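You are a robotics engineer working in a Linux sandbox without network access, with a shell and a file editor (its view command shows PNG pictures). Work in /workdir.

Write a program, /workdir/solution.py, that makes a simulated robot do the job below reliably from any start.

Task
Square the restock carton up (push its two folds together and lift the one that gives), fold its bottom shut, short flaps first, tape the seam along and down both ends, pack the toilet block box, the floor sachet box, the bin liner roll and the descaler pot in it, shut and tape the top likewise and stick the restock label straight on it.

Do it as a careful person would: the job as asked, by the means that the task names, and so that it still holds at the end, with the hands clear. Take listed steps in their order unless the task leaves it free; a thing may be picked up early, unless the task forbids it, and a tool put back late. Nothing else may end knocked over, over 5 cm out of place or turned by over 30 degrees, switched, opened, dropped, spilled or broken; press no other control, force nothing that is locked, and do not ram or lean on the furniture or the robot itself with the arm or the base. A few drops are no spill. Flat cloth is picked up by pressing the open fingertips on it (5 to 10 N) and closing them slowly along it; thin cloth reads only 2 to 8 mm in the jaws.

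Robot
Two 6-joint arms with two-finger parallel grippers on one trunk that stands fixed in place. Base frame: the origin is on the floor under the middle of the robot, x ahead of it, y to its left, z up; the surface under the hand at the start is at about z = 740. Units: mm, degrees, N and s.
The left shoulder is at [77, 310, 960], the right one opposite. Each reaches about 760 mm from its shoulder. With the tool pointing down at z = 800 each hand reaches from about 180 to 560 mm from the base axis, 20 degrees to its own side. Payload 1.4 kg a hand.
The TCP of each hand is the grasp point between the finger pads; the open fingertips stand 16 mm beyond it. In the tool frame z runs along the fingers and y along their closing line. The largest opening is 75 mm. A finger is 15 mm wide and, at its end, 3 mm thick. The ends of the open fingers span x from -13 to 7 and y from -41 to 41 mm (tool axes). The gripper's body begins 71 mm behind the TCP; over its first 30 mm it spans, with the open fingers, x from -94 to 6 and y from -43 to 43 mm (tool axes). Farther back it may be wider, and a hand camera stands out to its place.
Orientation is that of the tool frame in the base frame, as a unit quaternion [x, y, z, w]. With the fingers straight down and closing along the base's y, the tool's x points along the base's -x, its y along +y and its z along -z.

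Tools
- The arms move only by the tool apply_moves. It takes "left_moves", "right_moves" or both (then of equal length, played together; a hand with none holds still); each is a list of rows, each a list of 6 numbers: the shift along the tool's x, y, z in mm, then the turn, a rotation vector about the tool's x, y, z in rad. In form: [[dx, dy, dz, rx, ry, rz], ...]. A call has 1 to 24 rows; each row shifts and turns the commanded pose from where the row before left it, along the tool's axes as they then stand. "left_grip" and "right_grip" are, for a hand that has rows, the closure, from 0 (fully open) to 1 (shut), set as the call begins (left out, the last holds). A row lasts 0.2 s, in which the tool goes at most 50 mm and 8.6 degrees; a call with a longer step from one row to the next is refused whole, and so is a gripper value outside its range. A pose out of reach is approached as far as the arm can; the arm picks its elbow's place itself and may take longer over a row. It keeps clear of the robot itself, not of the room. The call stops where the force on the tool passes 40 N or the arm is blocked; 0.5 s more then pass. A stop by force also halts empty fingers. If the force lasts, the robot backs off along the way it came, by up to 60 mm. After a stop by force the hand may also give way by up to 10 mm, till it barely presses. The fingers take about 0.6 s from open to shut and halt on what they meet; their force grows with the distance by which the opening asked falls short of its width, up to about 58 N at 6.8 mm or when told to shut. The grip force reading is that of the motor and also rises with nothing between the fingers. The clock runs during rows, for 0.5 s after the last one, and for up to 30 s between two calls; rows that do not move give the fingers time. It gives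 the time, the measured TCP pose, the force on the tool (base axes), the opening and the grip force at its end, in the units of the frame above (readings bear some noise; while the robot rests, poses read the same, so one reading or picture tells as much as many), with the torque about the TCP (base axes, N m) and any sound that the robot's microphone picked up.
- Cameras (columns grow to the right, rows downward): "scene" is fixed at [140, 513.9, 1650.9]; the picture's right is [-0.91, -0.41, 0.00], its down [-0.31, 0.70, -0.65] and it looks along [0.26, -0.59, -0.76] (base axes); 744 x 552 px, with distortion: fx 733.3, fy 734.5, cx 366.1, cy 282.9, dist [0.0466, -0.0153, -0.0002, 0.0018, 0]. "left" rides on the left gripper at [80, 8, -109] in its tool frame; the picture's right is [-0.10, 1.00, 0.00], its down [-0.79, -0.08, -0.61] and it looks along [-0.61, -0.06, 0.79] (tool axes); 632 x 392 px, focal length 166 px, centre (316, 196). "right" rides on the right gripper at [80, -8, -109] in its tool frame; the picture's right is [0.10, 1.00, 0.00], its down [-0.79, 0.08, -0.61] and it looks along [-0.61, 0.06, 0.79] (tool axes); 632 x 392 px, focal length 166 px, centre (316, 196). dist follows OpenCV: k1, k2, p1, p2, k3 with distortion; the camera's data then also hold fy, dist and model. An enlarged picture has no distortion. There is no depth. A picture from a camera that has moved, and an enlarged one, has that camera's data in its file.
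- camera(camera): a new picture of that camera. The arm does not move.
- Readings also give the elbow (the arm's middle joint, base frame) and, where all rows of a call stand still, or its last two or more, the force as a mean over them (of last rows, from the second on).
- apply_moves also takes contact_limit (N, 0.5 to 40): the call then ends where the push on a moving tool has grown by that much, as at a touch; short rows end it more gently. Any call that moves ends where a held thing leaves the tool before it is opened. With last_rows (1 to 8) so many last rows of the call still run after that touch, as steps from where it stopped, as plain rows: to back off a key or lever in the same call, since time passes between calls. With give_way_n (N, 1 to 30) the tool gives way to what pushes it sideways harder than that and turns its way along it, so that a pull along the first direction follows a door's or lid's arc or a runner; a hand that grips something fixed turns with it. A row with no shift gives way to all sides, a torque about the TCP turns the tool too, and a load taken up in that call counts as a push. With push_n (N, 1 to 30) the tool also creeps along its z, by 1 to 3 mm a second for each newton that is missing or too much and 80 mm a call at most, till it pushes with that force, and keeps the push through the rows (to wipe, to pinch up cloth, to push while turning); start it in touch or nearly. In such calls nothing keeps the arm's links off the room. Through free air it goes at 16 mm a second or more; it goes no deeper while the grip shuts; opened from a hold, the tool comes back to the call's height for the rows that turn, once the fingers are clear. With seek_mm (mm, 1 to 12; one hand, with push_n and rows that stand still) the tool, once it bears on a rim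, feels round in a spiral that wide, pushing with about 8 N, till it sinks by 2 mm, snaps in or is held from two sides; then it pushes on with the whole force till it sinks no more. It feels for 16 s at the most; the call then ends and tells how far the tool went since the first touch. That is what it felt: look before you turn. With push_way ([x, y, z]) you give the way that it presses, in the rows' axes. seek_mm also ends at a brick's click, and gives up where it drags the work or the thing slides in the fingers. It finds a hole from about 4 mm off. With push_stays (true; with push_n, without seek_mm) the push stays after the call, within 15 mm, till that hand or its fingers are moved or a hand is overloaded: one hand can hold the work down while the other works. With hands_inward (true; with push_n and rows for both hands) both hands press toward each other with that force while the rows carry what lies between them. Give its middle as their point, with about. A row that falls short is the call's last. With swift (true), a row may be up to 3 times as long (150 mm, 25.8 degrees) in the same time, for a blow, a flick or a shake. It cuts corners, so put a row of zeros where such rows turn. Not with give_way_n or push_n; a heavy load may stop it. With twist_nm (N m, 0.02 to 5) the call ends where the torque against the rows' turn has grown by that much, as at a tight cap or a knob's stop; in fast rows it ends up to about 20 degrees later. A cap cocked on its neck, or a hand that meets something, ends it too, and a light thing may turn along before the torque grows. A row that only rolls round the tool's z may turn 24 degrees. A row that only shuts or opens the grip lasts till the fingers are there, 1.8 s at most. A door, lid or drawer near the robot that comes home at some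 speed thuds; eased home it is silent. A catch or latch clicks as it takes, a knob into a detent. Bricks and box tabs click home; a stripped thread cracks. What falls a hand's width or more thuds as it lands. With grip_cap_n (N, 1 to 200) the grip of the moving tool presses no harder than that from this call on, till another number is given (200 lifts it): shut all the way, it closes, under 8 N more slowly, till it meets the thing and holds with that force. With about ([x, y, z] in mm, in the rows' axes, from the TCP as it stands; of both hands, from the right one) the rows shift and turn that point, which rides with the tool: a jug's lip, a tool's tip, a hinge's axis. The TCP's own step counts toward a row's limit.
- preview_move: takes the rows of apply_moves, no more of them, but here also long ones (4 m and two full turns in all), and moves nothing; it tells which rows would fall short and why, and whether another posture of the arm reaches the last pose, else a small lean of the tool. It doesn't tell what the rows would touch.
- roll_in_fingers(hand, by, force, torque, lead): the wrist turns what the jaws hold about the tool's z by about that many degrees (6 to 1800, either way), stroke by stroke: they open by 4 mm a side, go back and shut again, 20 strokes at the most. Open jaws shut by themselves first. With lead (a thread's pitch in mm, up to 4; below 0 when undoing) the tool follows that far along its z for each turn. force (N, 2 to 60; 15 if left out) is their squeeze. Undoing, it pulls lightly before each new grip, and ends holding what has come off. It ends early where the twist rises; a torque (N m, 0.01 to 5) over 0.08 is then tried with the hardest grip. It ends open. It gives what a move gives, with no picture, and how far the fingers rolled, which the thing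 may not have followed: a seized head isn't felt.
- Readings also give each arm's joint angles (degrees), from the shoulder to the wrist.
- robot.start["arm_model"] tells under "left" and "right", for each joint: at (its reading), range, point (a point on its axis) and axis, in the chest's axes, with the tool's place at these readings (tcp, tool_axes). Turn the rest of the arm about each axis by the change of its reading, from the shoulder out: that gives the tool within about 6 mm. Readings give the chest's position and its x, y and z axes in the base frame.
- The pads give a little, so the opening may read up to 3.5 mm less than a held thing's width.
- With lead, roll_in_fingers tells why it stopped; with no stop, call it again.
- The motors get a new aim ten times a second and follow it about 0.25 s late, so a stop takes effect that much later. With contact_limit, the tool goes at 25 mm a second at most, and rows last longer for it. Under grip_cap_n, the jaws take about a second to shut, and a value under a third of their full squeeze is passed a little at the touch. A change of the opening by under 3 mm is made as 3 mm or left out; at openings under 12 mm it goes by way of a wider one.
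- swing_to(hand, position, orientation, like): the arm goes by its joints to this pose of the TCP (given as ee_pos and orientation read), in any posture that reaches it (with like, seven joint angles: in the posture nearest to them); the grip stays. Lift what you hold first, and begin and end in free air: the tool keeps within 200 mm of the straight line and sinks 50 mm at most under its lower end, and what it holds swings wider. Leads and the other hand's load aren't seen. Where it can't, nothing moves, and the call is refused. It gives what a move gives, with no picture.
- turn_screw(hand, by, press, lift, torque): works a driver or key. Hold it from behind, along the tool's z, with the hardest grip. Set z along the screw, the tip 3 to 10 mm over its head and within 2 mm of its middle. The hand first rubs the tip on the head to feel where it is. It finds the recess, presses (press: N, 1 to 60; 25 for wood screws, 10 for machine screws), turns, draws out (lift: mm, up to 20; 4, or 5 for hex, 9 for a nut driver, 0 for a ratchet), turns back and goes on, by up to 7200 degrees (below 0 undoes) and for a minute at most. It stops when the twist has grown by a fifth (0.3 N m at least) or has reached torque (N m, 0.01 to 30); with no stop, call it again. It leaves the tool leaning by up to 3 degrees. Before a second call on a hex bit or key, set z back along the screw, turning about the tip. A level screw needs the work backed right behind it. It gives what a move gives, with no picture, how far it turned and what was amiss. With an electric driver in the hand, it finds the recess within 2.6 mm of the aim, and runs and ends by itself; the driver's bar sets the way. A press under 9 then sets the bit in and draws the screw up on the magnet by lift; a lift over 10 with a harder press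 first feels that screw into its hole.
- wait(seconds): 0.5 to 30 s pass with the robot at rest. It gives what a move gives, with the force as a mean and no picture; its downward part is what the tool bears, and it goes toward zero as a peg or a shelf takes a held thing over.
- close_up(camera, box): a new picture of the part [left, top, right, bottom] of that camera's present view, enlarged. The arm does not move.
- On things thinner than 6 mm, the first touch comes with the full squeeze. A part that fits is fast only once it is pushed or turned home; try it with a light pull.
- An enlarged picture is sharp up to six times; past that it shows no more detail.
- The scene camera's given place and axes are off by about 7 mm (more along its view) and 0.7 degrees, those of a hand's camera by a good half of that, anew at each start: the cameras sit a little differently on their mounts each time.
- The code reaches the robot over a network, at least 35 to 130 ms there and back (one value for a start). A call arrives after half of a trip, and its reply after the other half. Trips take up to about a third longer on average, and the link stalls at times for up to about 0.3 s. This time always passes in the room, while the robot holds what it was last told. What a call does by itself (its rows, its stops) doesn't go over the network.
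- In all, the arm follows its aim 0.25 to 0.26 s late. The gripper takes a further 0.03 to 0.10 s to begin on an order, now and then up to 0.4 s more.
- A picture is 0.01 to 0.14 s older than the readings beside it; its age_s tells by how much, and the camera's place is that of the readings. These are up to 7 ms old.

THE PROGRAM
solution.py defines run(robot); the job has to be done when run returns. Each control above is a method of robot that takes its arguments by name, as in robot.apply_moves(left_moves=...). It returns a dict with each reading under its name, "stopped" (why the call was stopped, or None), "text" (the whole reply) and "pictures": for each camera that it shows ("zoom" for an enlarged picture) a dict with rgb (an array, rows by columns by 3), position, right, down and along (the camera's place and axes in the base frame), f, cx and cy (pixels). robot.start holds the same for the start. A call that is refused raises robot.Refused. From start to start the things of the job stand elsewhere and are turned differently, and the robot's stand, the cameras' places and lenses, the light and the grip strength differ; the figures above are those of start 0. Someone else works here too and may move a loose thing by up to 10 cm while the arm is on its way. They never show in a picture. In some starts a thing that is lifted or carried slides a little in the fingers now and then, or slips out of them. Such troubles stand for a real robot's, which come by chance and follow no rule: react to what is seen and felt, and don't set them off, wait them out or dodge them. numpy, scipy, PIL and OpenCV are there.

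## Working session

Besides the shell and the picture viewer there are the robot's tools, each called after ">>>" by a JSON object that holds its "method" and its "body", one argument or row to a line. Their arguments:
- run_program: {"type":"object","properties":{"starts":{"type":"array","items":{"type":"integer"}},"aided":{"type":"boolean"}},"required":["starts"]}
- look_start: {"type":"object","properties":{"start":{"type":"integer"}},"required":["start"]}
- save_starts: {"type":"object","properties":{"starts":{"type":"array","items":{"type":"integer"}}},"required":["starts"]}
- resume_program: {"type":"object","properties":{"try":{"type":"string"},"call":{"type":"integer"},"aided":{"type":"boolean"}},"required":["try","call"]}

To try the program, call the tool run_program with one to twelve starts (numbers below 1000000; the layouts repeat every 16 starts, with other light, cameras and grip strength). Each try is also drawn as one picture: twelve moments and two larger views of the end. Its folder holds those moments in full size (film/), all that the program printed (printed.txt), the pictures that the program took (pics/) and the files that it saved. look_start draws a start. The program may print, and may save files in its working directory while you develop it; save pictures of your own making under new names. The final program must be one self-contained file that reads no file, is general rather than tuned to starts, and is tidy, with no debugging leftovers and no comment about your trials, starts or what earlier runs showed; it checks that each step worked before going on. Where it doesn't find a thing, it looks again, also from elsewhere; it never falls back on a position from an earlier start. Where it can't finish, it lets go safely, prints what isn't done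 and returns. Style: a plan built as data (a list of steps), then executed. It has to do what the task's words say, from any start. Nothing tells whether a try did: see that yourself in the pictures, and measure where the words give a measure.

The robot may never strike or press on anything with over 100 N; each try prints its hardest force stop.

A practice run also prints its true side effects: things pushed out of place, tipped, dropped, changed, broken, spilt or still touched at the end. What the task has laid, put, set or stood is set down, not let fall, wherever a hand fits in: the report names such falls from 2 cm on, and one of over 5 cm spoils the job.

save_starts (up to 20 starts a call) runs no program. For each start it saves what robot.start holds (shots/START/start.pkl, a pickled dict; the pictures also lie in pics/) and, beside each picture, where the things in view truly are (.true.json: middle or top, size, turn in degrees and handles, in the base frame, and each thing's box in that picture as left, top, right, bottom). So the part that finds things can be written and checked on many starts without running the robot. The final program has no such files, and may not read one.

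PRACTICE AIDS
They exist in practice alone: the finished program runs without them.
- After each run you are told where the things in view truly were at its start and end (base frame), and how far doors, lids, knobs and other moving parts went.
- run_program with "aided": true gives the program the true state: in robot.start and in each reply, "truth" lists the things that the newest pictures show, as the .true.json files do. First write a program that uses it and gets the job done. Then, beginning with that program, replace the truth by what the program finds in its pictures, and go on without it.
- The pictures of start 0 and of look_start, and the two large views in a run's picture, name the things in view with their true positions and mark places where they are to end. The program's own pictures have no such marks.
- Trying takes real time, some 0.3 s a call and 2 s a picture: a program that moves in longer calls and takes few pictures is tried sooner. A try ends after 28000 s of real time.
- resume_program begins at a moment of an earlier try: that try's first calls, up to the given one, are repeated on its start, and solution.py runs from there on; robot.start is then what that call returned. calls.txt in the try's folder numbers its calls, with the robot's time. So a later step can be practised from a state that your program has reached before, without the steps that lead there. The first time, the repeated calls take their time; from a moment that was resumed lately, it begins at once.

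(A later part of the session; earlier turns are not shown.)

```bash
cd /workdir; cat core.py
```

```text
import cv2
import numpy as np
from scipy import ndimage, optimize, sparse, spatial
from scipy.spatial.transform import Rotation

UP = np.array([0.0, 0.0, 1.0])
NONE = np.zeros(3)
TABLE = 740.0
RANDOM = np.random.default_rng(0)


class Failed(Exception):
    """A step did not work."""


# ---------------------------------------------------------------- geometry

def unit(v):
    v = np.asarray(v, float)
    return v / np.linalg.norm(v, axis=-1, keepdims=True)


def cos(deg):
    return np.cos(np.radians(deg))


def sin(deg):
    return np.sin(np.radians(deg))


def wrap(deg, period=360):
    return (deg + period / 2) % period - period / 2


def level(heading):
    """Horizontal unit vector(s) with this heading."""
    return np.stack([cos(heading), sin(heading), 0.0 * np.asarray(heading)], -1)


def heading(v):
    return np.degrees(np.arctan2(v[..., 1], v[..., 0]))


def spin(axis, deg):
    """Rotation matrices about an axis."""
    vectors = unit(axis) * np.radians(deg)[..., None]
    return Rotation.from_rotvec(vectors.reshape(-1, 3)).as_matrix().reshape(vectors.shape + (3,))


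def axes(z, x):
    """Rotation whose z is given and whose x is as near as can be to the one given."""
    z, x = np.broadcast_arrays(unit(z), x)
    y = unit(np.cross(z, x))
    return np.stack([np.cross(y, z), y, z], -1)


def leaning(head, tilt, roll):
    """Fingers down, then leaning by `tilt` toward the heading `head`, rolled about their own line."""
    return spin(UP, head) @ spin([0, -1, 0], tilt) @ np.diag([-1.0, 1, -1]) @ spin(UP, roll)


def grid(*values):
    return [v.ravel() for v in np.meshgrid(*values, indexing='ij')]


def pose(point, R=np.eye(3), at=NONE):
    """Pose(s) with orientation R that put the local point `at` on `point`."""
    origin = point - (R @ np.asarray(at, float)[..., None])[..., 0]
    T = np.zeros(origin.shape[:-1] + (4, 4))
    T[..., :3, :3], T[..., :3, 3], T[..., 3, 3] = R, origin, 1
    return T


def place(T, points):
    return np.asarray(points, float) @ np.swapaxes(T[..., :3, :3], -1, -2) + (
        T[..., :3, 3] if np.ndim(points) == 1 else T[..., None, :3, 3])


def shifted(T, by):
    return pose(T[..., :3, 3] + by, T[..., :3, :3])


def step(A, B):
    """Shift and rotation vector that lead from pose A to pose B, in A's axes."""
    D = np.linalg.inv(A) @ B
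    return np.r_[D[:3, 3], Rotation.from_matrix(D[:3, :3]).as_rotvec()]


def motion(steps):
    """Pose(s) for a shift and a rotation vector."""
    return pose(steps[..., :3], Rotation.from_rotvec(steps[..., 3:]).as_matrix())


def between(A, B, t):
    return A @ motion(step(A, B) * t)


def pieces(A, B, mm, deg):
    """How many steps of this length and angle it takes from A to B."""
    s = step(A, B)
    return int(np.ceil(max(np.linalg.norm(s[:3]) / mm, np.degrees(np.linalg.norm(s[3:])) / deg, 1)))


def block(T, size, centre=NONE):
    """An obstacle: a box of this size about a point of the frame T."""
    return place(T, centre), T[:3, :3], np.asarray(size) / 2


def clearance(centres, radii, obstacles):
    """Smallest gap between spheres and obstacles, which are blocks or (centres, radii) of spheres."""
    c = centres.astype(np.float32)
    gap = np.full(c.shape[:-1], 999, np.float32)
    for obstacle in obstacles:
        parts = [np.asarray(part, np.float32) for part in obstacle]
        if len(parts) == 3:
            d = np.abs((c - parts[0]) @ parts[1]) - parts[2]
            out = np.maximum(d, 0)
            deep = np.maximum(np.maximum(d[..., 0], d[..., 1]), d[..., 2])
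            gap = np.minimum(gap, np.sqrt(np.einsum('...i,...i', out, out)) + np.minimum(deep, 0))
        else:
            d = (c * c).sum(-1)[..., None] - 2 * c @ parts[0].T + (parts[0] ** 2).sum(-1)
            gap = np.minimum(gap, (np.sqrt(np.maximum(d, 0)) - parts[1]).min(-1))
    return (gap - radii).min(-1)


# ---------------------------------------------------------------- arms

LOW = np.array([-148, -88, 2, -88, 2, -118.0])
HIGH = np.array([173, 118, 175, 88, 178, 118.0])
UPPER, FORE, FORE_BEND, WRIST, HAND, HAND_ASIDE = 264.0, 252.3, 13.76, 73.8, 166.4, 44.2
FRICTION = np.array([0.26, 0.72, 0.5, 0.45, 0.45, 0.35])        # degrees by which a joint trails
STIFFNESS = np.array([80, 80, 80, 11.5, 11.5, 11.0])            # N m per radian
SWEEP = np.array([8, 8, 6, 4, 3, 2.5])                          # mm that a degree sweeps
TIP = np.array([-1.0, 0.0, 13.0])
FINGER = [(-4, 12, 3), (2, 12, 3), (-14, 0, 4), (2, 0, 4), (-23, -10, 5), (2, -10, 5), (-31, -20, 6.5),
          (-14, -20, 6.5), (1, -20, 6.5), (-42, -30, 8.5), (0, -30, 8.5), (-54, -40, 11), (-28, -40, 11),
          (-1, -40, 11), (-80, -60, 16), (-44, -60, 16), (-6, -60, 16)]
TRUNK = [block(pose([0, 0, 895]), (250, 800, 40)), block(pose([-30, 0, 1250]), (120, 140, 700)),
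         block(pose([0, 0, 431]), (336, 880, 862))]
NOTHING = np.zeros((0, 4))


def stances(apart=12):
    """Orientations of a hand, evenly spread from pointing down to a little above level."""
    head, tilt = np.transpose([(head, tilt) for tilt in range(0, 100, apart)
                               for head in np.linspace(0, 360, int(360 / apart * sin(tilt)) + 1, endpoint=False)])
    return (leaning(head, tilt, 0.0)[:, None] @ spin(UP, np.arange(0, 360, apart))).reshape(-1, 3, 3)


STANCES = stances()
TURNS, NEIGHBOURS = spatial.cKDTree(STANCES.reshape(-1, 9)).query(STANCES.reshape(-1, 9), 20)
TURNS = 8 * TURNS ** 2


class Arm:
    """Shape, kinematics and state of one arm. Poses are true ones: the readings, corrected."""

    def __init__(self, name):
        self.name, self.side = name, 1 if name == 'left' else -1
        self.offset, self.base, self.lens = np.zeros(6), np.zeros(3), np.eye(4)
        self.held, self.weight = NOTHING, (0.0, NONE)
        self.point, self.push, self.lead = TIP, NONE, np.zeros(6)
        self.read = self.sent = self.aim = self.width = self.force = self.tint = self.eye = self.focal = None

    def links(self, q, true=True):
        """Shoulder, elbow, wrist joints and tool pose for these joint angles."""
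        out, across = level(-self.side * q[..., 0]), level(90 - self.side * q[..., 0])

        def along(deg):
            return sin(deg)[..., None] * out + cos(deg)[..., None] * UP

        pitch, yaw, roll = q[..., 1:4].sum(-1), self.side * (q[..., 4:5] - 90), -self.side * q[..., 5:6]
        shoulder = np.array([60, 300 * self.side, 960]) + self.base * true + 20 * out
        elbow = shoulder + UPPER * along(q[..., 1])
        knuckle = elbow + FORE * along(q[..., 1] + q[..., 2] - FORE_BEND)
        wrist = knuckle + WRIST * along(pitch)
        z, n = along(pitch) * cos(yaw) + across * sin(yaw), along(pitch - 90)
        x = -n * cos(roll) - np.cross(z, n) * sin(roll)
        return shoulder, elbow, knuckle, wrist, pose(wrist + HAND * z + HAND_ASIDE * x, axes(z, x))

    def tool(self, q, true=True):
        return self.links(q, true)[-1]

    def joints(self, T, true=True):
        """Joint angles for tool poses, and how far inside their ranges they are."""
        x, z = T[..., :3, 0], T[..., :3, 2]
        w = T[..., :3, 3] - HAND * z - HAND_ASIDE * x - [60, 300 * self.side, 960] - self.base * true
        turn = heading(w)
        pitch = np.degrees(np.arctan2((z * level(turn)).sum(-1), z[..., 2]))
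        pitch = wrap(pitch - 110) + 110
        yaw = np.degrees(np.arcsin(np.clip((z * level(turn + 90)).sum(-1), -1, 1)))
        r = np.hypot(w[..., 0], w[..., 1]) - 20 - WRIST * sin(pitch)
        h = w[..., 2] - WRIST * cos(pitch)
        span = np.hypot(r, h)
        bend = np.degrees(np.arccos(np.clip((span ** 2 - UPPER ** 2 - FORE ** 2) / (2 * UPPER * FORE), -1, 1)))
        lift = np.degrees(np.arctan2(r, h) - np.arctan2(FORE * sin(bend), UPPER + FORE * cos(bend)))
        m = cos(pitch)[..., None] * level(turn) - sin(pitch)[..., None] * UP
        roll = np.degrees(np.arctan2((np.cross(m, x) * z).sum(-1), (m * x).sum(-1)))
        q = np.stack([-self.side * turn, lift, bend + FORE_BEND, pitch - lift - bend - FORE_BEND,
                      90 + self.side * yaw, -self.side * roll], -1)
        room = np.minimum(q - LOW - self.offset.clip(0), HIGH + self.offset.clip(None, 0) - q).min(-1)
        return q, np.minimum(room, bend - 24)

    @property
    def q(self):
        return self.read + self.offset

    @property
    def now(self):
        return self.tool(self.q)

    @property
    def tip(self):
        return place(self.now, TIP)

    @property
    def working(self):
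        """Where the tool's working point is."""
        return place(self.now, self.point)

    def flex(self, q, force, at):
        """Degrees by which the joints give when the tool's point `at` exerts this force."""
        points = place(self.tool(q + np.r_[np.zeros((1, 6)), np.eye(6) * 0.01]), at)
        return np.degrees((points[1:] - points[0]) @ force / np.radians(10) / STIFFNESS)

    def strength(self, T, way):
        """The hardest push from this pose for which the joints need not give so far that the arm counts as blocked."""
        q = self.joints(T)[0]
        give = step(self.tool(q), self.tool(q + self.flex(q, 20 * way, TIP)))
        return 20 * min(105 / np.linalg.norm(give[:3]), 0.385 / np.linalg.norm(give[3:]))

    def hand(self, width=None, bare=0):
        """Spheres (x, y, z, r) that fill the gripper and its load, less `bare` mm of the fingertips."""
        half = (self.width if width is None else width) / 2
        balls = [(x, s * (half + min(r * (0.5 if z > 5 else 0.9), 10)), z, r)
                 for x, z, r in FINGER for s in (1, -1) if z <= 15 - bare]
        balls += [(x, y, -82, 22) for x in (-76, -44, -12) for y in (-22, 22)]
        balls += [(-44, 0, -112, 31), (-44, 0, -140, 31), (87, 8 * self.side, -123, 21)]
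        balls += [(x, 8 * self.side, -127, 9) for x in (10, 35, 58)]
        return np.r_[balls, self.held]

    def spheres(self, q, hand):
        shoulder, elbow, knuckle, wrist, T = self.links(q)
        out = level(-self.side * q[..., 0])
        over_elbow, over_wrist = (sin(pitch) * UP - cos(pitch) * out
                                  for pitch in (q[..., 1:3].sum(-1)[..., None], q[..., 1:4].sum(-1)[..., None]))
        bend, motor = elbow + 60 * over_elbow, wrist + 70 * over_wrist
        limbs = [shoulder + (elbow - shoulder) * t for t in (0.4, 0.7, 1)]
        limbs += [bend + (knuckle - bend) * t for t in (0.1, 0.3, 0.5, 0.75, 1)]
        limbs += [(knuckle + motor) / 2, motor, wrist]
        centres = np.concatenate([np.stack(limbs, -2), place(T, hand[:, :3])], -2)
        return centres, np.r_[45, 45, 50, 48, 42, 40, 38, 42, 40, 40, 38, hand[:, 3]]

    def gap(self, q, hand, obstacles):
        """Smallest gap between the arm and the obstacles, or between its hand and its own upper arm."""
        centres, radii = self.spheres(q, hand)
        upper, outer = unit(centres[..., :1, :] - centres[..., 2:3, :]), centres[..., 11:, :] - centres[..., 2:3, :]
        outer -= (outer * upper).sum(-1, keepdims=True).clip(0, UPPER) * upper
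        return np.minimum(clearance(centres, radii, obstacles), (np.linalg.norm(outer, axis=-1) - 50 - radii[11:]).min(-1))

    def body(self, T=None, width=None, berth=32):
        """The arm as an obstacle, where it is or with its tool at T."""
        centres, radii = self.spheres(self.q if T is None else self.joints(T)[0], self.hand(width))
        more = np.where(radii >= 16, berth, radii)
        more[len(radii) - len(self.held):] = 10
        return centres, radii + more

    def rate(self, tracks, obstacles, hand):
        """Score candidate tracks (N, K, 4, 4) by joint room and by clearance; 0 is just feasible.

        `obstacles` holds one list for each of the K moments."""
        q, room = self.joints(tracks)
        jump = np.abs(np.diff(q, axis=1)).max((1, 2), initial=0)
        room = np.minimum(room.min(1), 70 - jump)
        gap = np.full(len(tracks), 25.0)
        for k in np.argsort(np.abs(np.linspace(-1, 1, tracks.shape[1])))[::-1]:
            alive = (room > 0) & (gap > -10)
            if alive.any():
                gap[alive] = np.minimum(gap[alive], self.gap(q[alive, k], hand, obstacles[k]))
        return np.minimum(room / 15, np.where(room > 0, gap / 12, -1))

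    def stroke(self, points, obstacles, hand, liking=0, tip=TIP):
        """Poses that lead the fingertip through the points, turning the hand as little as room allows."""
        tracks = pose(np.asarray(points)[:, None], STANCES, tip)
        scores = np.array([self.rate(T[:, None], [near], hand) for T, near in zip(tracks, obstacles)])
        costs = np.where(scores > 0, 1 / scores.clip(0.02, 1.5) ** 2, 1e4 - scores) - liking
        total, back = costs[0], []
        for cost in costs[1:]:
            ways = total[NEIGHBOURS] + TURNS
            back.append(NEIGHBOURS[np.arange(len(ways)), ways.argmin(1)])
            total = ways.min(1) + cost
        picks = [total.argmin()]
        for before in back[::-1]:
            picks.insert(0, before[picks[0]])
        moments = np.arange(len(picks))
        return tracks[moments, picks], scores[moments, picks].min()

    def route(self, goal, obstacles, hand, want=25):
        """Tool poses along a free way through joint space, found on a random road map."""
        ends = np.array([self.joints(self.aim)[0], self.joints(goal)[0]])
        tight = self.gap(ends, hand, obstacles) - 3

        def free(q):
            away = np.linalg.norm((q[:, None] - ends) * SWEEP, axis=-1)
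            return self.gap(q, hand, obstacles) >= (tight + away / 12).min(1).clip(None, want)

        def line(a, b, mm):
            return np.linspace(a, b, int(np.linalg.norm((b - a) * SWEEP) / mm) + 2)

        for count, stride in ((0, 1), (200, 3000), (400, 400), (900, 100), (900, 100)):
            about = ends[0] + RANDOM.uniform(-0.5, 1.5, (count, 1)).clip(0, 1) * (ends[1] - ends[0])
            nodes = about + RANDOM.normal(size=(count, 6)) * RANDOM.uniform(15, 190, (count, 1)) / SWEEP
            nodes = nodes.clip(LOW + [8, 8, 35, 10, 14, 10], HIGH - [8, 8, 8, 10, 14, 10])
            nodes = np.r_[ends, nodes[free(nodes) & (np.abs(self.joints(self.tool(nodes))[0] - nodes) < 1).all(1)]]
            cost = spatial.distance.cdist(nodes * SWEEP, nodes * SWEEP)
            cost, tried = 40 + cost + cost ** 2 / stride, set()
            for _ in range(250):
                before = sparse.csgraph.dijkstra(cost, indices=1, return_predecessors=True)[1]
                if before[0] < 0:
                    break
                chain = [0]
                while chain[-1] != 1:
                    chain.append(before[chain[-1]])
                edges = list(zip(chain, chain[1:]))
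                for a, b in set(edges) - tried:
                    cost[a, b] = cost[b, a] = cost[a, b] * free(line(nodes[a], nodes[b], 14)).all()
                tried.update(edges)
                if all(cost[edge] for edge in edges):
                    return self.tool(np.concatenate([line(nodes[a], nodes[b], 30)[1:] for a, b in edges]))
        raise Failed(f'no free way for the {self.name} arm')


class Rig:
    """Moves the soft arms along true poses, leading the joints by their friction and their load."""

    def __init__(self, robot):
        self.robot, self.heard = robot, ''
        self.left, self.right = self.arms = Arm('left'), Arm('right')
        self.take(robot.start)
        for arm in self.arms:
            self.rest(arm)

    def take(self, reply):
        for arm in self.arms:
            if arm.name + '_ee_pos' in reply:
                R = Rotation.from_quat(reply[arm.name + '_orientation']).as_matrix()
                arm.read = arm.joints(pose(reply[arm.name + '_ee_pos'], R), true=False)[0]
                arm.width = reply[arm.name + '_gripper_width']
                arm.force = np.array(reply[arm.name + '_contact_force'])
        return reply

    def other(self, arm):
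        return self.right if arm is self.left else self.left

    @staticmethod
    def rest(arm):
        arm.aim, arm.sent, arm.lead, arm.push = arm.now, arm.tool(arm.read, true=False), np.zeros(6), NONE

    def realign(self, arm):
        """Make the robot's commanded pose the one that the arm is in, whatever a stop has made of it."""
        self.rest(arm)
        turn = Rotation.from_matrix(arm.sent[:3, :3]).as_quat()
        self.take(self.robot.swing_to(hand=arm.name, position=arm.sent[:3, 3].tolist(), orientation=turn.tolist(),
                                      like=np.insert(arm.read, 2, 0).tolist()))

    def move(self, tracks, push=None, width=None, mm=32, deg=6, **options):
        """Lead the arms together through their poses, ramping to the given pushes (N)."""
        push, width, self.heard = push or {}, width or {}, ''
        tracks = {arm: np.r_[[arm.aim], np.reshape(track, (-1, 4, 4))] for arm, track in tracks.items()}
        legs = len(next(iter(tracks.values()))) - 1
        pushes = {arm: np.r_[[arm.push], push[arm]] if np.ndim(push.get(arm)) == 2
                  else np.linspace(arm.push, push.get(arm, arm.push), legs + 1) for arm in tracks}
        counts = [max(max(pieces(*tracks[arm][k:k + 2], mm, deg), int(np.ptp(pushes[arm][k:k + 2], axis=0).max() / 2))
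                      for arm in tracks) for k in range(legs)]
        plans = {arm: self.commands(arm, tracks[arm], pushes[arm], counts) for arm in tracks}
        rows = [{arm: plan[0] for arm, plan in plans.items()}]
        for k in range(1, sum(counts) + 1):
            n = max(pieces(plan[k - 1][0], plan[k][0], 48, 8.3) for plan in plans.values())
            rows += [{arm: (between(plan[k - 1][0], plan[k][0], (i + 1) / n), *plan[k][1:])
                      for arm, plan in plans.items()} for i in range(n)]
        for first in range(0, len(rows) - 1, 24):
            part, call = rows[first:first + 25], dict(options)
            for arm in tracks:
                call[arm.name + '_moves'] = [step(a[arm][0], b[arm][0]).tolist() for a, b in zip(part, part[1:])]
                if arm in width:
                    call[arm.name + '_grip'] = 1 - width[arm] / 75
            reply = self.take(self.robot.apply_moves(**call))
            for arm in tracks:
                arm.sent, arm.aim, arm.lead, arm.push = part[-1][arm]
            self.heard += ' '.join(line for line in reply['text'].splitlines() if 'heard' in line)
            if reply['stopped'] or 'out of reach' in reply['text']:
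                for arm in self.arms if reply['stopped'] else tracks:
                    (self.rest if reply['stopped'] else self.realign)(arm)
                raise Failed(f"the robot stopped: {reply['stopped'] or 'a pose was out of reach'}")

    @staticmethod
    def commands(arm, track, pushes, counts):
        """(pose to send, true aim, friction lead, push) for each row of a track."""
        aims = [between(track[k], track[k + 1], (i + 1) / n) for k, n in enumerate(counts) for i in range(n)]
        forces = np.concatenate([np.linspace(pushes[k], pushes[k + 1], n + 1)[1:] for k, n in enumerate(counts)])
        qs = arm.joints(np.array([arm.aim] + aims))[0]
        beyond = np.abs(qs[1:] - arm.offset - (HIGH + LOW) / 2) - (HIGH - LOW) / 2
        if beyond.max() > 4 or qs[1:, 2].min() < min(FORE_BEND + 4, qs[0, 2] - 1):
            raise Failed(f'a pose is out of reach of the {arm.name} arm')
        plan = [(arm.sent, arm.aim, arm.lead, arm.push)]
        for aim, q, moved, force in zip(aims, qs[1:], np.diff(qs, axis=0), forces):
            lead = np.clip(plan[-1][2] + 2 * moved, -FRICTION, FRICTION)
            give = arm.flex(q, force, arm.point) + arm.flex(q, UP * arm.weight[0], arm.weight[1])
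            order = np.clip(q - arm.offset + lead + give, LOW + 0.3, HIGH - 0.3)
            plan.append((arm.tool(order, true=False), aim, lead, force))
        return plan

    def go(self, arm, track, push=None, width=None, **options):
        self.move({arm: track}, None if push is None else {arm: np.asarray(push, float)},
                  None if width is None else {arm: width}, **options)

    def travel(self, arm, goal, obstacles, width=None):
        """Go to a pose through free air."""
        hand = np.r_[arm.hand(), arm.hand(width)] if width is not None else arm.hand()
        way = arm.route(goal, [*obstacles, *TRUNK, self.other(arm).body(berth=45)], hand)
        self.go(arm, way, push=NONE, width=width, mm=40, deg=7)
```

```bash
cd /workdir; cat carton.py; cat scene.py | head -260
```

```text
from sight import *
from typing import Callable, NamedTuple
# ---------------------------------------------------------------- the carton
LONG, WIDE, FLAP, BOARD, TOP = 240.0, 170.0, 85.0, 4.0, 53.0
INSIDE = -44.0
UPRIGHT, ON_FLAPS = TABLE + TOP, TABLE + 136      # heights of its middle
STATION = np.array([445, -130])     # where both arms work best on it
FOLDING, TAPING, TURNING, PACKING = 75, 112, 80, 77      # its seam's turns from the line to the right shoulder
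LABEL_PLACE = pose([0, 20, TOP + 3], spin(UP, 180))
STRAIGHT, SHUT, SPREAD = (0, 0, 0, 0), (90, 90, 90, 90), -14
TABLE_TOP = np.array([325.0, 600.0])
RIM = (46.5, 46.5, 51.0, 51.0)      # creases of the flaps, from the middle of the walls


class Form(NamedTuple):
    """How the opened carton is folded. Flap angles (0 straight, 90 shut) go in the order +x, -x, +y, -y."""
    upper: tuple = STRAIGHT
    lower: tuple = STRAIGHT
    corner: float = 90
    taped: bool = False


def carton(T, form):
    """The opened carton as blocks. T lies in its middle, x along the seam, z toward the upper flaps."""
    blocks = []
    for k, out in enumerate(level(np.array([form.corner - 90, form.corner + 90, 90, -90]))):
        middle = (-1) ** k * (level(0) * LONG if k < 2 else level(form.corner) * WIDE) / 2
        length = WIDE if k < 2 else LONG
        blocks.append(block(T @ pose(middle, axes(UP, out)), (BOARD, length + BOARD, 2 * RIM[k])))
        for way, angle in ((UP, form.upper[k]), (-UP, form.lower[k])):
            along = cos(angle) * way - sin(angle) * out
            frame = pose(middle + way * RIM[k], axes(along, cos(angle) * out + sin(angle) * way))
            blocks.append(block(T @ frame, (BOARD, length - 6, FLAP), UP * FLAP / 2))
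    return blocks


def flap_frame(k, angle):
    """Frame on the crease of an upper flap, in the carton's axes: z up the flap, x out of its outer face."""
    out = level([0, 180, 90, -90][k])
    return pose(out * (LONG, WIDE)[k // 2] / 2 + UP * RIM[k], axes(UP, out)) @ pose(NONE, spin([0, -1, 0], angle))


def carton_model(T, form):
    """The look of the opened carton, lying or standing on the table as T says."""
    blocks, lines, paint = carton(np.eye(4), form), [], []
    bends = np.transpose([STRAIGHT, form.upper, form.lower]).ravel()
    for k, (centre, R, (x, y, z)) in enumerate(blocks):
        inner, outer = (centre + rectangle(-y, y, -z, z, side * x)[:, [2, 0, 1]] @ R.T for side in (-1, 1))
        lines += [outer if bends[k] > 20 else outer[1:], inner[1:]] if k % 3 else [outer[1:3], outer[3:], inner[1:3]]
        paint += [('card', filled(face)[::2]) for face in ((outer, inner) if k % 3 == 1 else (outer,))]
    x, y = grid(*[np.arange(-210, 211, 35)] * 2)
    ground = place(np.linalg.inv(T), np.c_[T[0, 3] + x, T[1, 3] + y, 0 * x + TABLE])
    paint.append(('table', ground[clearance(ground[:, None], 0, blocks) < 110][::2]))
    if form.taped:
        paint = [(colour, points[(np.abs(points[:, 1]) > 30) | (points[:, 2] < -20)]) for colour, points in paint]
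        lines, paint = lines + [TAPE], paint + [('orange', filled(TAPE))]
    return Model(lines, paint, blocks)


TAPE = rectangle(-122, 122, -24, 24, TOP + 0.5)
FLOOR = block(pose([500, 0, TABLE - 500]), (3000, 3000, 1000))
GUN = np.array([(0, 0, c, 12) for c in (-17, 0, 17)] + [(-12, 22, c, 7) for c in (-20, 20)]
               + [(a, b, c, 14) for a, b in ((-25, 8), (-50, 14)) for c in (-15, 15)]
               + [(-105 + 25 * cos(t), 59 + 25 * sin(t), 0, 33) for t in range(0, 360, 60)]
               + [(a, 33.5, 0, 18) for a in (-175, -200, -225, -255, -280)], float)
HANDLE = np.array([-235, 33.5, 0])
GUN_MIDDLE = np.array([-130, 45, 0])


def gun_grip(along, lean, flip):
    """The tool on the handle, in the gun's frame (x to the roller, y to the roll's side); flip 1 has the camera ahead."""
    return pose([along, HANDLE[1], 0], axes([sin(lean), 0, -cos(lean)], [flip, 0, 0]))


TAPING_GRIP = gun_grip(-195, 12, 1)


def gun_pose(box, x, z, gam, cant=0):
    x, z, gam = np.asarray(x, float), np.asarray(z) + TOP, np.asarray(gam, float)
    R = spin(UP, cant) @ spin([0, 1, 0], gam) @ np.array([[1, 0, 0], [0, 0, 1.], [0, -1, 0]])
    return box @ pose(np.stack([x, 0 * gam, z], -1), R)


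class Good(NamedTuple):
    size: tuple
    colour: str
    slot: tuple         # its place in the carton
    turns: tuple        # the ways in which it may lie there


GOODS = {'toilet block box': Good((100, 52, 40), 'blue', (53, -47), (0, 180)),
         'floor sachet box': Good((85, 48, 36), 'green', (-57, -47), (-10, 0, 10, 170, 180, 190)),
         'bin liner roll': Good((120, 44, 36), 'yellow', (43, 21), (0, 180)),
         'descaler pot': Good((52, 52, 41), 'red', (-62, 22), tuple(range(0, 360, 20)))}


class Load(NamedTuple):
    balls: np.ndarray   # spheres that fill it
    width: float        # between the jaws
    squeeze: float
    weight: float
    middle: np.ndarray


def balls(length, width, height):
    x, y = grid(np.linspace(-1, 1, 4) * (length - height) / 2, np.array([-1, 1]) * (width - height) / 2)
    return np.c_[x, y, 0 * x, 0 * x + height / 2]


LOADS = {'tape gun': Load(GUN, 22, 200, 4.2, GUN_MIDDLE),
         **{name: Load(balls(*good.size), good.size[1], 25, 1.0, NONE) for name, good in GOODS.items()}}


def packet(good):
    """A printed box with a coloured stripe along one side of its top."""
    (x, y, z), colour = np.array(good.size) / 2, good.colour
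    sides = np.array([[(a, b, z), (a, b, -z)] for a in (-x, x) for b in (-y, y)])
    return Model([rectangle(-x, x, -y, y, z), rectangle(-x, x, y - 15, y, z), rectangle(-x, x, -y, y, -z), *sides],
                 [(colour, filled(rectangle(-x, x, y - 15, y, z))), ('white', filled(rectangle(-x, x, -y, y - 15, z)))],
                 [block(np.eye(4), good.size)])


def slanted(outline):
    return outline @ spin([1, 0, 0], 54).T


FOLD_A, FOLD_B, FOLD_C = 120.0, -120.0, -290.0      # along the flat carton: left fold, hinge under it, right fold
LABEL, FEEDER = rectangle(-45.5, 45.5, -57, 57, 0), rectangle(-59, 59, -33, 85, -1)
LEAFLET = slanted(rectangle(-210, 210, -164, 164, 0))
MODELS = {
    'toilet block box': packet(GOODS['toilet block box']),
    'floor sachet box': packet(GOODS['floor sachet box']),
    'bin liner roll': Model([rectangle(-59, 59, -22, 22, 0), *[np.array([(x, -14, 13), (x, 0, 18), (x, 14, 13)]) for x in (-30, 30)]],
                            [('yellow', filled(rectangle(-30, 30, -18, 18, 10))),
                             *[('dark', filled(rectangle(x, x + 28, -18, 18, 10))[::2]) for x in (-60, 32)]]),
    'descaler pot': Model([circle(0, 0, 26, 20.5)], [('red', filled(circle(0, 0, 26, 20.5))), ('red', filled(circle(0, 0, 26, 17)))]),
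    'label': Model([LABEL, FEEDER[1:]], [('white', filled(LABEL)), ('dark', dotted(FEEDER[1:] * 0.92, 16)[0])]),
    'tape gun': Model([circle(-105, 59, 54, 24), circle(-105, 59, 37, 26), rectangle(-295, -175, 22.5, 44.5, 16), circle(0, 0, 12, 27)],
                      [('red', filled(circle(-105, 59, 37, 26))), ('orange', circle(-105, 59, 46, 24)),
                       ('red', filled(rectangle(-295, -175, 22.5, 44.5, 16))), ('dark', circle(0, 0, 6, 27)[::3])]),
    'flat carton': Model([rectangle(FOLD_C, -53, -136, 136, 10), rectangle(-47, FOLD_A, -131.5, 131.5, 8)],
                         [('card', filled(rectangle(FOLD_C, FOLD_A, -134, 134, 8))),
                          ('table', dotted(rectangle(FOLD_C - 18, FOLD_A + 18, -152, 152, 0), 70)[0])]),
    'stuck label': Model([LABEL], [('white', filled(LABEL))]),
    'table': Model([rectangle(-325, 325, -600, 600, 0)], [('table', dotted(rectangle(-300, 300, -570, 570, 0), 90)[0])]),
    'leaflet': Model([LEAFLET], [('white', dotted(LEAFLET * 0.95, 50)[0]), ('table', dotted(LEAFLET[:2] - [0, 25, 0], 50)[0])])}

SOLIDS = {  # size, centre and slant of the blocks that fill each thing
    **{name: [(good.size, NONE, 0)] for name, good in GOODS.items()},
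    'label': [((120, 118, 75), (0, 26, -38.5), 0), ((91, 26, 1), (0, -45, -1), 0)],
    'tape gun': [((104, 66, 50), (-105, 59, -4), 0), ((66, 104, 50), (-105, 59, -4), 0),
                 ((125, 24, 44), (-235, 33.5, -7), 0), ((64, 40, 54), (-20, 8, -2), 0)],
    'flat carton': [((410, 270, 9), (-85, 0, 2), 0)],
    'leaflet': [((424, 332, 60), (0, 0, -31), 54)],
    'table': [((100, 3000, 2000), (385, 0, 0), 0)]}
SEARCH = {  # where a thing is sought at first: middle, heading, and how far off each may be
    'table': ((580, -260, TABLE), -15, (160, 200), 40),
    'leaflet': ((680, -300, TABLE + 132.6), -100, (240, 280), 50),
    'label': ((660, 50, LABEL_HEIGHT), -100, (180, 260), 80),
    'tape gun': ((500, -600, TABLE + 29), 0, (330, 220), 70),
    'flat carton': ((440, -150, TABLE + 2), 85, (180, 220), 70),
    **{name: ((460, 130, TABLE + good.size[2] / 2), 0, (280, 300), 180) for name, good in GOODS.items()}}
from carton import *
from contextlib import contextmanager, suppress


class Scene(Sight):
    """The robot with what it knows of the things on the table."""

    def __init__(self, robot):
        super().__init__(robot)
        self.at, self.packed, self.homes, self.lost = {}, {}, {}, set()
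        self.station = self.held = self.label = self.flat = None
        self.form, self.maybe, self.attempt, self.slips = Form(), [], 0, 0     # maybe: other poses and forms that the carton may be in

    @property
    def box(self):
        return self.at['carton']

    @box.setter
    def box(self, T):
        self.at['carton'] = T

    @property
    def gun_home(self):
        return self.homes.get('tape gun', self.at.get('tape gun'))

    def reform(self, **changes):
        self.form = self.form._replace(**changes)

    def room(self, *but):
        """The table and all things on it but the opened carton and those named, as obstacles."""
        return [FLOOR] + [block(T @ pose(NONE, spin([1, 0, 0], slant)), size, centre) for name, T in self.at.items()
                          if name not in but for size, centre, slant in SOLIDS.get(name, ())]

    @contextmanager
    def without(self, *names):
        """Plan as if these things were not on the table."""
        aside = {name: self.at.pop(name) for name in names if name in self.at}
        try:
            yield
        finally:
            self.at.update(aside)

    def shape(self, T=None, **changes):
        """The opened carton as obstacles, as it is or elsewhere and otherwise."""
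        return carton(self.box if T is None else T, self.form._replace(**changes)) if 'carton' in self.at else []

    def model(self, name, T, form):
        return carton_model(T, form) if name == 'carton' else MODELS[name]

    def locate(self, name, views, reach, swing):
        """Fit a thing to the views, near where it is thought to be; False if they do not bear it out.
        The best fit of a narrow search has to be the better, as the thing may be elsewhere."""
        others, guesses = self.room(name)[1:], [(self.at[name], self.form)]
        if name == 'carton':
            guesses = [(T, form._replace(corner=corner)) for T, form in guesses + self.maybe
                       for corner in ((90,) if form.corner == 90 else np.arange(86, form.corner - 7 - np.max(reach) / 4, -6).clip(50)[-5:])]
        else:
            others += self.shape()
        fits = [(*self.model(name, T, form).fit(views, T, reach, swing * (name != 'descaler pot'), others), form) for T, form in guesses]
        T, (colours, edges), _, form = max(fits, key=lambda fit: fit[2])
        self.sighted(name, views, T, np.r_[colours, edges])
        sure = 0.45 if name in GOODS else 0.3 if name != 'carton' else 0.21 if T[2, 2] > 0.5 else 0.26
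        good = colours > (0.55 if name in GOODS else 0.35) and edges > (sure if np.max(reach) < 100 else 0.15 + sure / 8)
        if good:
            self.at[name], self.form, self.maybe = T, form, self.maybe * (name != 'carton')
        return good

    def outline(self, name):
        return place(self.at[name], self.model(name, self.at[name], self.form).edges[::3])

    def look(self, name, reach=30, swing=12, arms=None):
        """Bring a camera to a thing and find it; if need be from other sides and farther afield. Returns the views."""
        rays, views = [], []
        for wider in ((120, 30), (130, 45), (170, 90), (0, 0)):
            points = self.outline(name)
            far = 150 + 0.55 * np.ptp(points, axis=0).max() + 0.5 * reach
            plans = {arm: self.lookout(arm, points, far, self.room() + self.shape(), rays) for arm in arms or self.arms}
            arm = max(plans, key=lambda arm: plans[arm][2])
            if plans[arm][2] > -5:
                rays.append(plans[arm][1])
                self.reach(arm, plans[arm][0])
            views = views[-2:] + self.glance(points, reach)
            if views and self.locate(name, views, reach, swing):
                return views
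            reach, swing = np.maximum((reach, swing), wider)
        raise Failed(f'the {name} is not to be found')

    def confirm(self, name, arms=None):
        """Glance at a thing from where the hands are; if that leaves a doubt, go and look, and come back.
        Returns the small motion by which the thing is off its former place."""
        before, points, aims = self.at[name], self.outline(name), {arm: arm.aim for arm in self.arms}
        views = self.glance(points, arms=arms)
        if not (views and self.locate(name, views, 14, 6)):
            self.look(name, 110, 30, arms)
            if np.linalg.norm(place(self.at[name] @ np.linalg.inv(before), points) - points, axis=1).mean() > 18:
                raise Failed(f'the {name} was not where it had been')
            for arm, aim in aims.items():
                if not np.allclose(arm.aim, aim):
                    self.reach(arm, aim)
        return self.at[name] @ np.linalg.inv(before)

    @staticmethod
    def shows(views, points, colour):
        """The share of this colour among the points, as far as the views have them in sight."""
        hits = known = 0
        for view in views:
            where = view.pixels(points)[None]
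            sighted = cv2.remap(view.open, where, None, cv2.INTER_NEAREST) > 0
            hits += (sighted & (cv2.remap(view.colours, where, None, cv2.INTER_NEAREST) == list(COLOURS).index(colour))).sum()
            known += sighted.sum()
        return hits / max(known, len(points) / 4)

    def take_stock(self):
        """Calibrate the arms and find all things."""
        self.at = {}
        views = self.survey()
        for name, (middle, turn, reach, swing) in SEARCH.items():
            self.at[name] = pose(np.array(middle), spin(UP, turn))
            if not self.locate(name, views[::2] if name in GOODS else views, reach, swing):
                self.look(name, max(reach), swing)

    def best(self, arm, tracks, obstacles, hand, what, liking=0):
        """The track with the most room, of candidates (N, K, 4, 4) with a list of obstacles for each moment."""
        scores = arm.rate(tracks, [[*TRUNK, *self.room(), *more] for more in obstacles], hand)
        k = np.argmax(np.where(scores > 0, scores + liking, scores - 9))
        self.note(what, arm.name, 'score', scores[k], 'room', arm.joints(tracks[k])[1].min().round(), 'z', tracks[k, 0, :3, 2].round(1))
        if scores[k] <= 0:
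            raise Failed(f'the {arm.name} hand cannot reach to {what}')
        return tracks[k]

    def stroke(self, arm, points, obstacles, hand, what, liking=0):
        track, score = arm.stroke(points, [[*TRUNK, *self.room(), *more] for more in obstacles], hand, liking)
        self.note(what, arm.name, 'score', score, 'z', track[0, :3, 2].round(1), track[-1, :3, 2].round(1))
        if score <= 0:
            raise Failed(f'the {arm.name} hand cannot reach to {what}')
        return track

    def reach(self, arm, goal, width=None):
        self.travel(arm, goal, self.room() + self.shape(), width)

    def gather(self, goals, widths):
        """Bring both hands to their poses, the left one first."""
        if clearance(*self.right.spheres(self.right.q, self.right.hand()), [self.left.body(goals[0])]) < 60:
            self.park(self.right)
        for arm, goal, width in zip(self.arms, goals, widths):
            self.reach(arm, goal, width)

    def withdraw(self, arm, want=35):
        """Draw a hand back and up from what it is close to."""
        ways = unit([way for way in np.transpose(grid([-1, 0, 1], [-1, 0, 1], [0, 1, 3])) if way.any()])
        turns = np.r_[[np.eye(3)], spin(np.r_[np.eye(3), -np.eye(3)], np.full(6, 4))]
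        obstacles, track = [*TRUNK, *self.room(), *self.shape(), self.other(arm).body()], [arm.aim]
        for _ in range(14):
            poses = pose(track[-1][:3, 3] + 18 * ways[:, None], turns @ track[-1][:3, :3]).reshape(-1, 4, 4)
            q, room = arm.joints(poses)
            gaps = arm.gap(q, arm.hand(), obstacles)
            merit = gaps + 3 * (room - 8).clip(None, 0) + np.repeat(7 * ways @ (UP - track[-1][:3, 2]), len(turns))
            track.append(poses[np.argmax(merit + np.tile(np.eye(len(turns))[0], len(ways)) * 2)])
            if gaps[merit.argmax()] > want:
                break
        self.go(arm, track[1:], push=NONE, mm=18)

    def park(self, arm):
        if arm.side * arm.tip[1] < 380 or arm.tip[2] < 950:
            self.reach(arm, pose([300, 450 * arm.side, 1000], leaning(20 * arm.side, 15, 0)))

    def clear(self):
        """Park both hands; the one first that is not held in by the other."""
        try:
            self.park(self.left)
        except Failed:
            self.park(self.right)
            self.park(self.left)
        self.park(self.right)

    def settle(self, arm, point):
        """Make up for the joints' friction, till the tool's working point is at this place."""
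        for _ in range(2):
            miss = point - arm.working
            if np.abs(miss).max() > 0.8:
                self.go(arm, shifted(arm.aim, miss.clip(-6, 6)))

    def pinch(self, arm):
        self.go(arm, arm.aim, width=0)
        if not 1 < arm.width < 7:
            raise Failed('the flap is not in the jaws')

    def inside(self, points):
        """How far points lie inside the table's edges."""
        return (TABLE_TOP - np.abs(place(np.linalg.inv(self.at['table']), points)[..., :2])).min(-1)

    def facing(self, spot, height, turn):
        """The upright carton at a spot, its seam turned this far from the line to the right shoulder."""
        return pose([*spot[:2], height], spin(UP, heading(spot[:2] - np.array([60, -300])) + turn))


class Carrying(Scene):
    """Picking things up and setting them down."""

    @staticmethod
    def grips(name):
        """Poses of the tool, in a thing's frame, in which the jaws take it by its sides, and how handy they are."""
        if name == 'tape gun':
            lean, flip = grid(np.arange(15, 51, 7), [1, -1])
            return np.array([gun_grip(-200, *pair) for pair in zip(lean, flip)]), -lean / 300
        length, width, height = GOODS[name].size
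        offsets, turns = (np.linspace(-1, 1, 5), [0, 180]) if length > width else ([0], np.arange(0, 360, 20))
        cants = [-20, 0, 20] if name == 'bin liner roll' else [0]
        along, lean, cant, turn = grid(np.multiply(offsets, 0.35 * (length - width)), np.arange(-48, 49, 8), cants, turns)
        points = np.c_[along, 0 * along, height / 2 - 12 + np.abs(cant) / 10]
        R = spin(UP, turn) @ spin([1, 0, 0], cant) @ leaning(0, lean, 0)
        return pose(points, R), -np.abs(along) / 80 - np.abs(lean) / 300 - np.abs(cant) / 100

    def on_table(self, arm, name, spots, grips, more=()):
        """Scores of coming down on a thing at these spots in these grips."""
        down = (spots[:, None] @ grips).reshape(-1, 4, 4)
        return arm.rate(np.stack([shifted(down, 60 * UP), down], 1), [[*TRUNK, *self.room(name), *(more or self.shape())]] * 2,
                        arm.hand(LOADS[name].width + 22)).reshape(len(spots), -1)

    def free_spots(self, name, xs, ys, turns, keep_out):
        """Poses in which a thing could lie on the table, clear of all else."""
        x, y, turn = grid(xs, ys, turns)
        spots = pose(np.c_[x, y, 0 * x + self.at[name][2, 3]], spin(UP, turn))[np.hypot(x - 60, np.abs(y) - 300) < 660]
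        balls = LOADS[name].balls
        body = place(spots, balls[:, :3])
        clear = clearance(body, balls[:, 3], self.room(name)[1:] + self.shape()) > 28
        return spots[clear & (clearance(body, balls[:, 3], keep_out) > 5) & ((self.inside(body) - balls[:, 3]).min(1) > 10)]

    def transfer(self, name, spots, worth, arms):
        """The best way to bring a thing to one of these spots: its score, the arm, the grip and the spot."""
        grips, liking = self.grips(name)
        order = np.argsort(-worth)[:80]
        ways = [(-1, None, None, None)]
        for arm in arms if len(spots) else ():
            picks = self.on_table(arm, name, self.at[name][None], grips)[0]
            ks = np.argsort(-picks.clip(None, 1) - liking)[:24]
            both = np.minimum(self.on_table(arm, name, spots[order], grips[ks]), picks[ks]).clip(None, 1)
            least = np.minimum(both, worth[order, None])
            i, k = np.unravel_index(np.argmax(least + (both + worth[order, None]) / 4 + liking[ks]), both.shape)
            ways.append((least[i, k], arm, grips[ks[k]], spots[order[i]]))
        return max(ways, key=lambda way: way[0])

    def fetch(self, name, arm, grip):
        """Take a thing and lift it."""
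        load = LOADS[name]
        self.reach(arm, shifted(self.at[name] @ grip, 65 * UP), min(load.width + 34, 75))
        self.confirm(name, [arm])
        down = self.at[name] @ grip
        self.homes.setdefault(name, self.at[name])
        self.go(arm, [shifted(down, 45 * UP), down], width=min(load.width + 24, 75), mm=12)
        if arm.tip[2] > place(down, TIP)[2] + 14:
            raise Failed(f'the jaws do not get down round the {name}')
        self.go(arm, down, width=0, grip_cap_n=load.squeeze)
        self.watch('gripped', 400, self.at[name][:3, 3])
        if abs(arm.width - load.width + 2) > 6:
            self.go(arm, down, width=min(load.width + 24, 75), grip_cap_n=200)
            raise Failed(f'the {name} is not in the jaws')
        inside = np.linalg.inv(grip)
        arm.held, arm.weight = np.c_[place(inside, load.balls[:, :3]), load.balls[:, 3]], (load.weight, place(inside, load.middle))
        self.held = name, arm, grip, self.at.pop(name)
```

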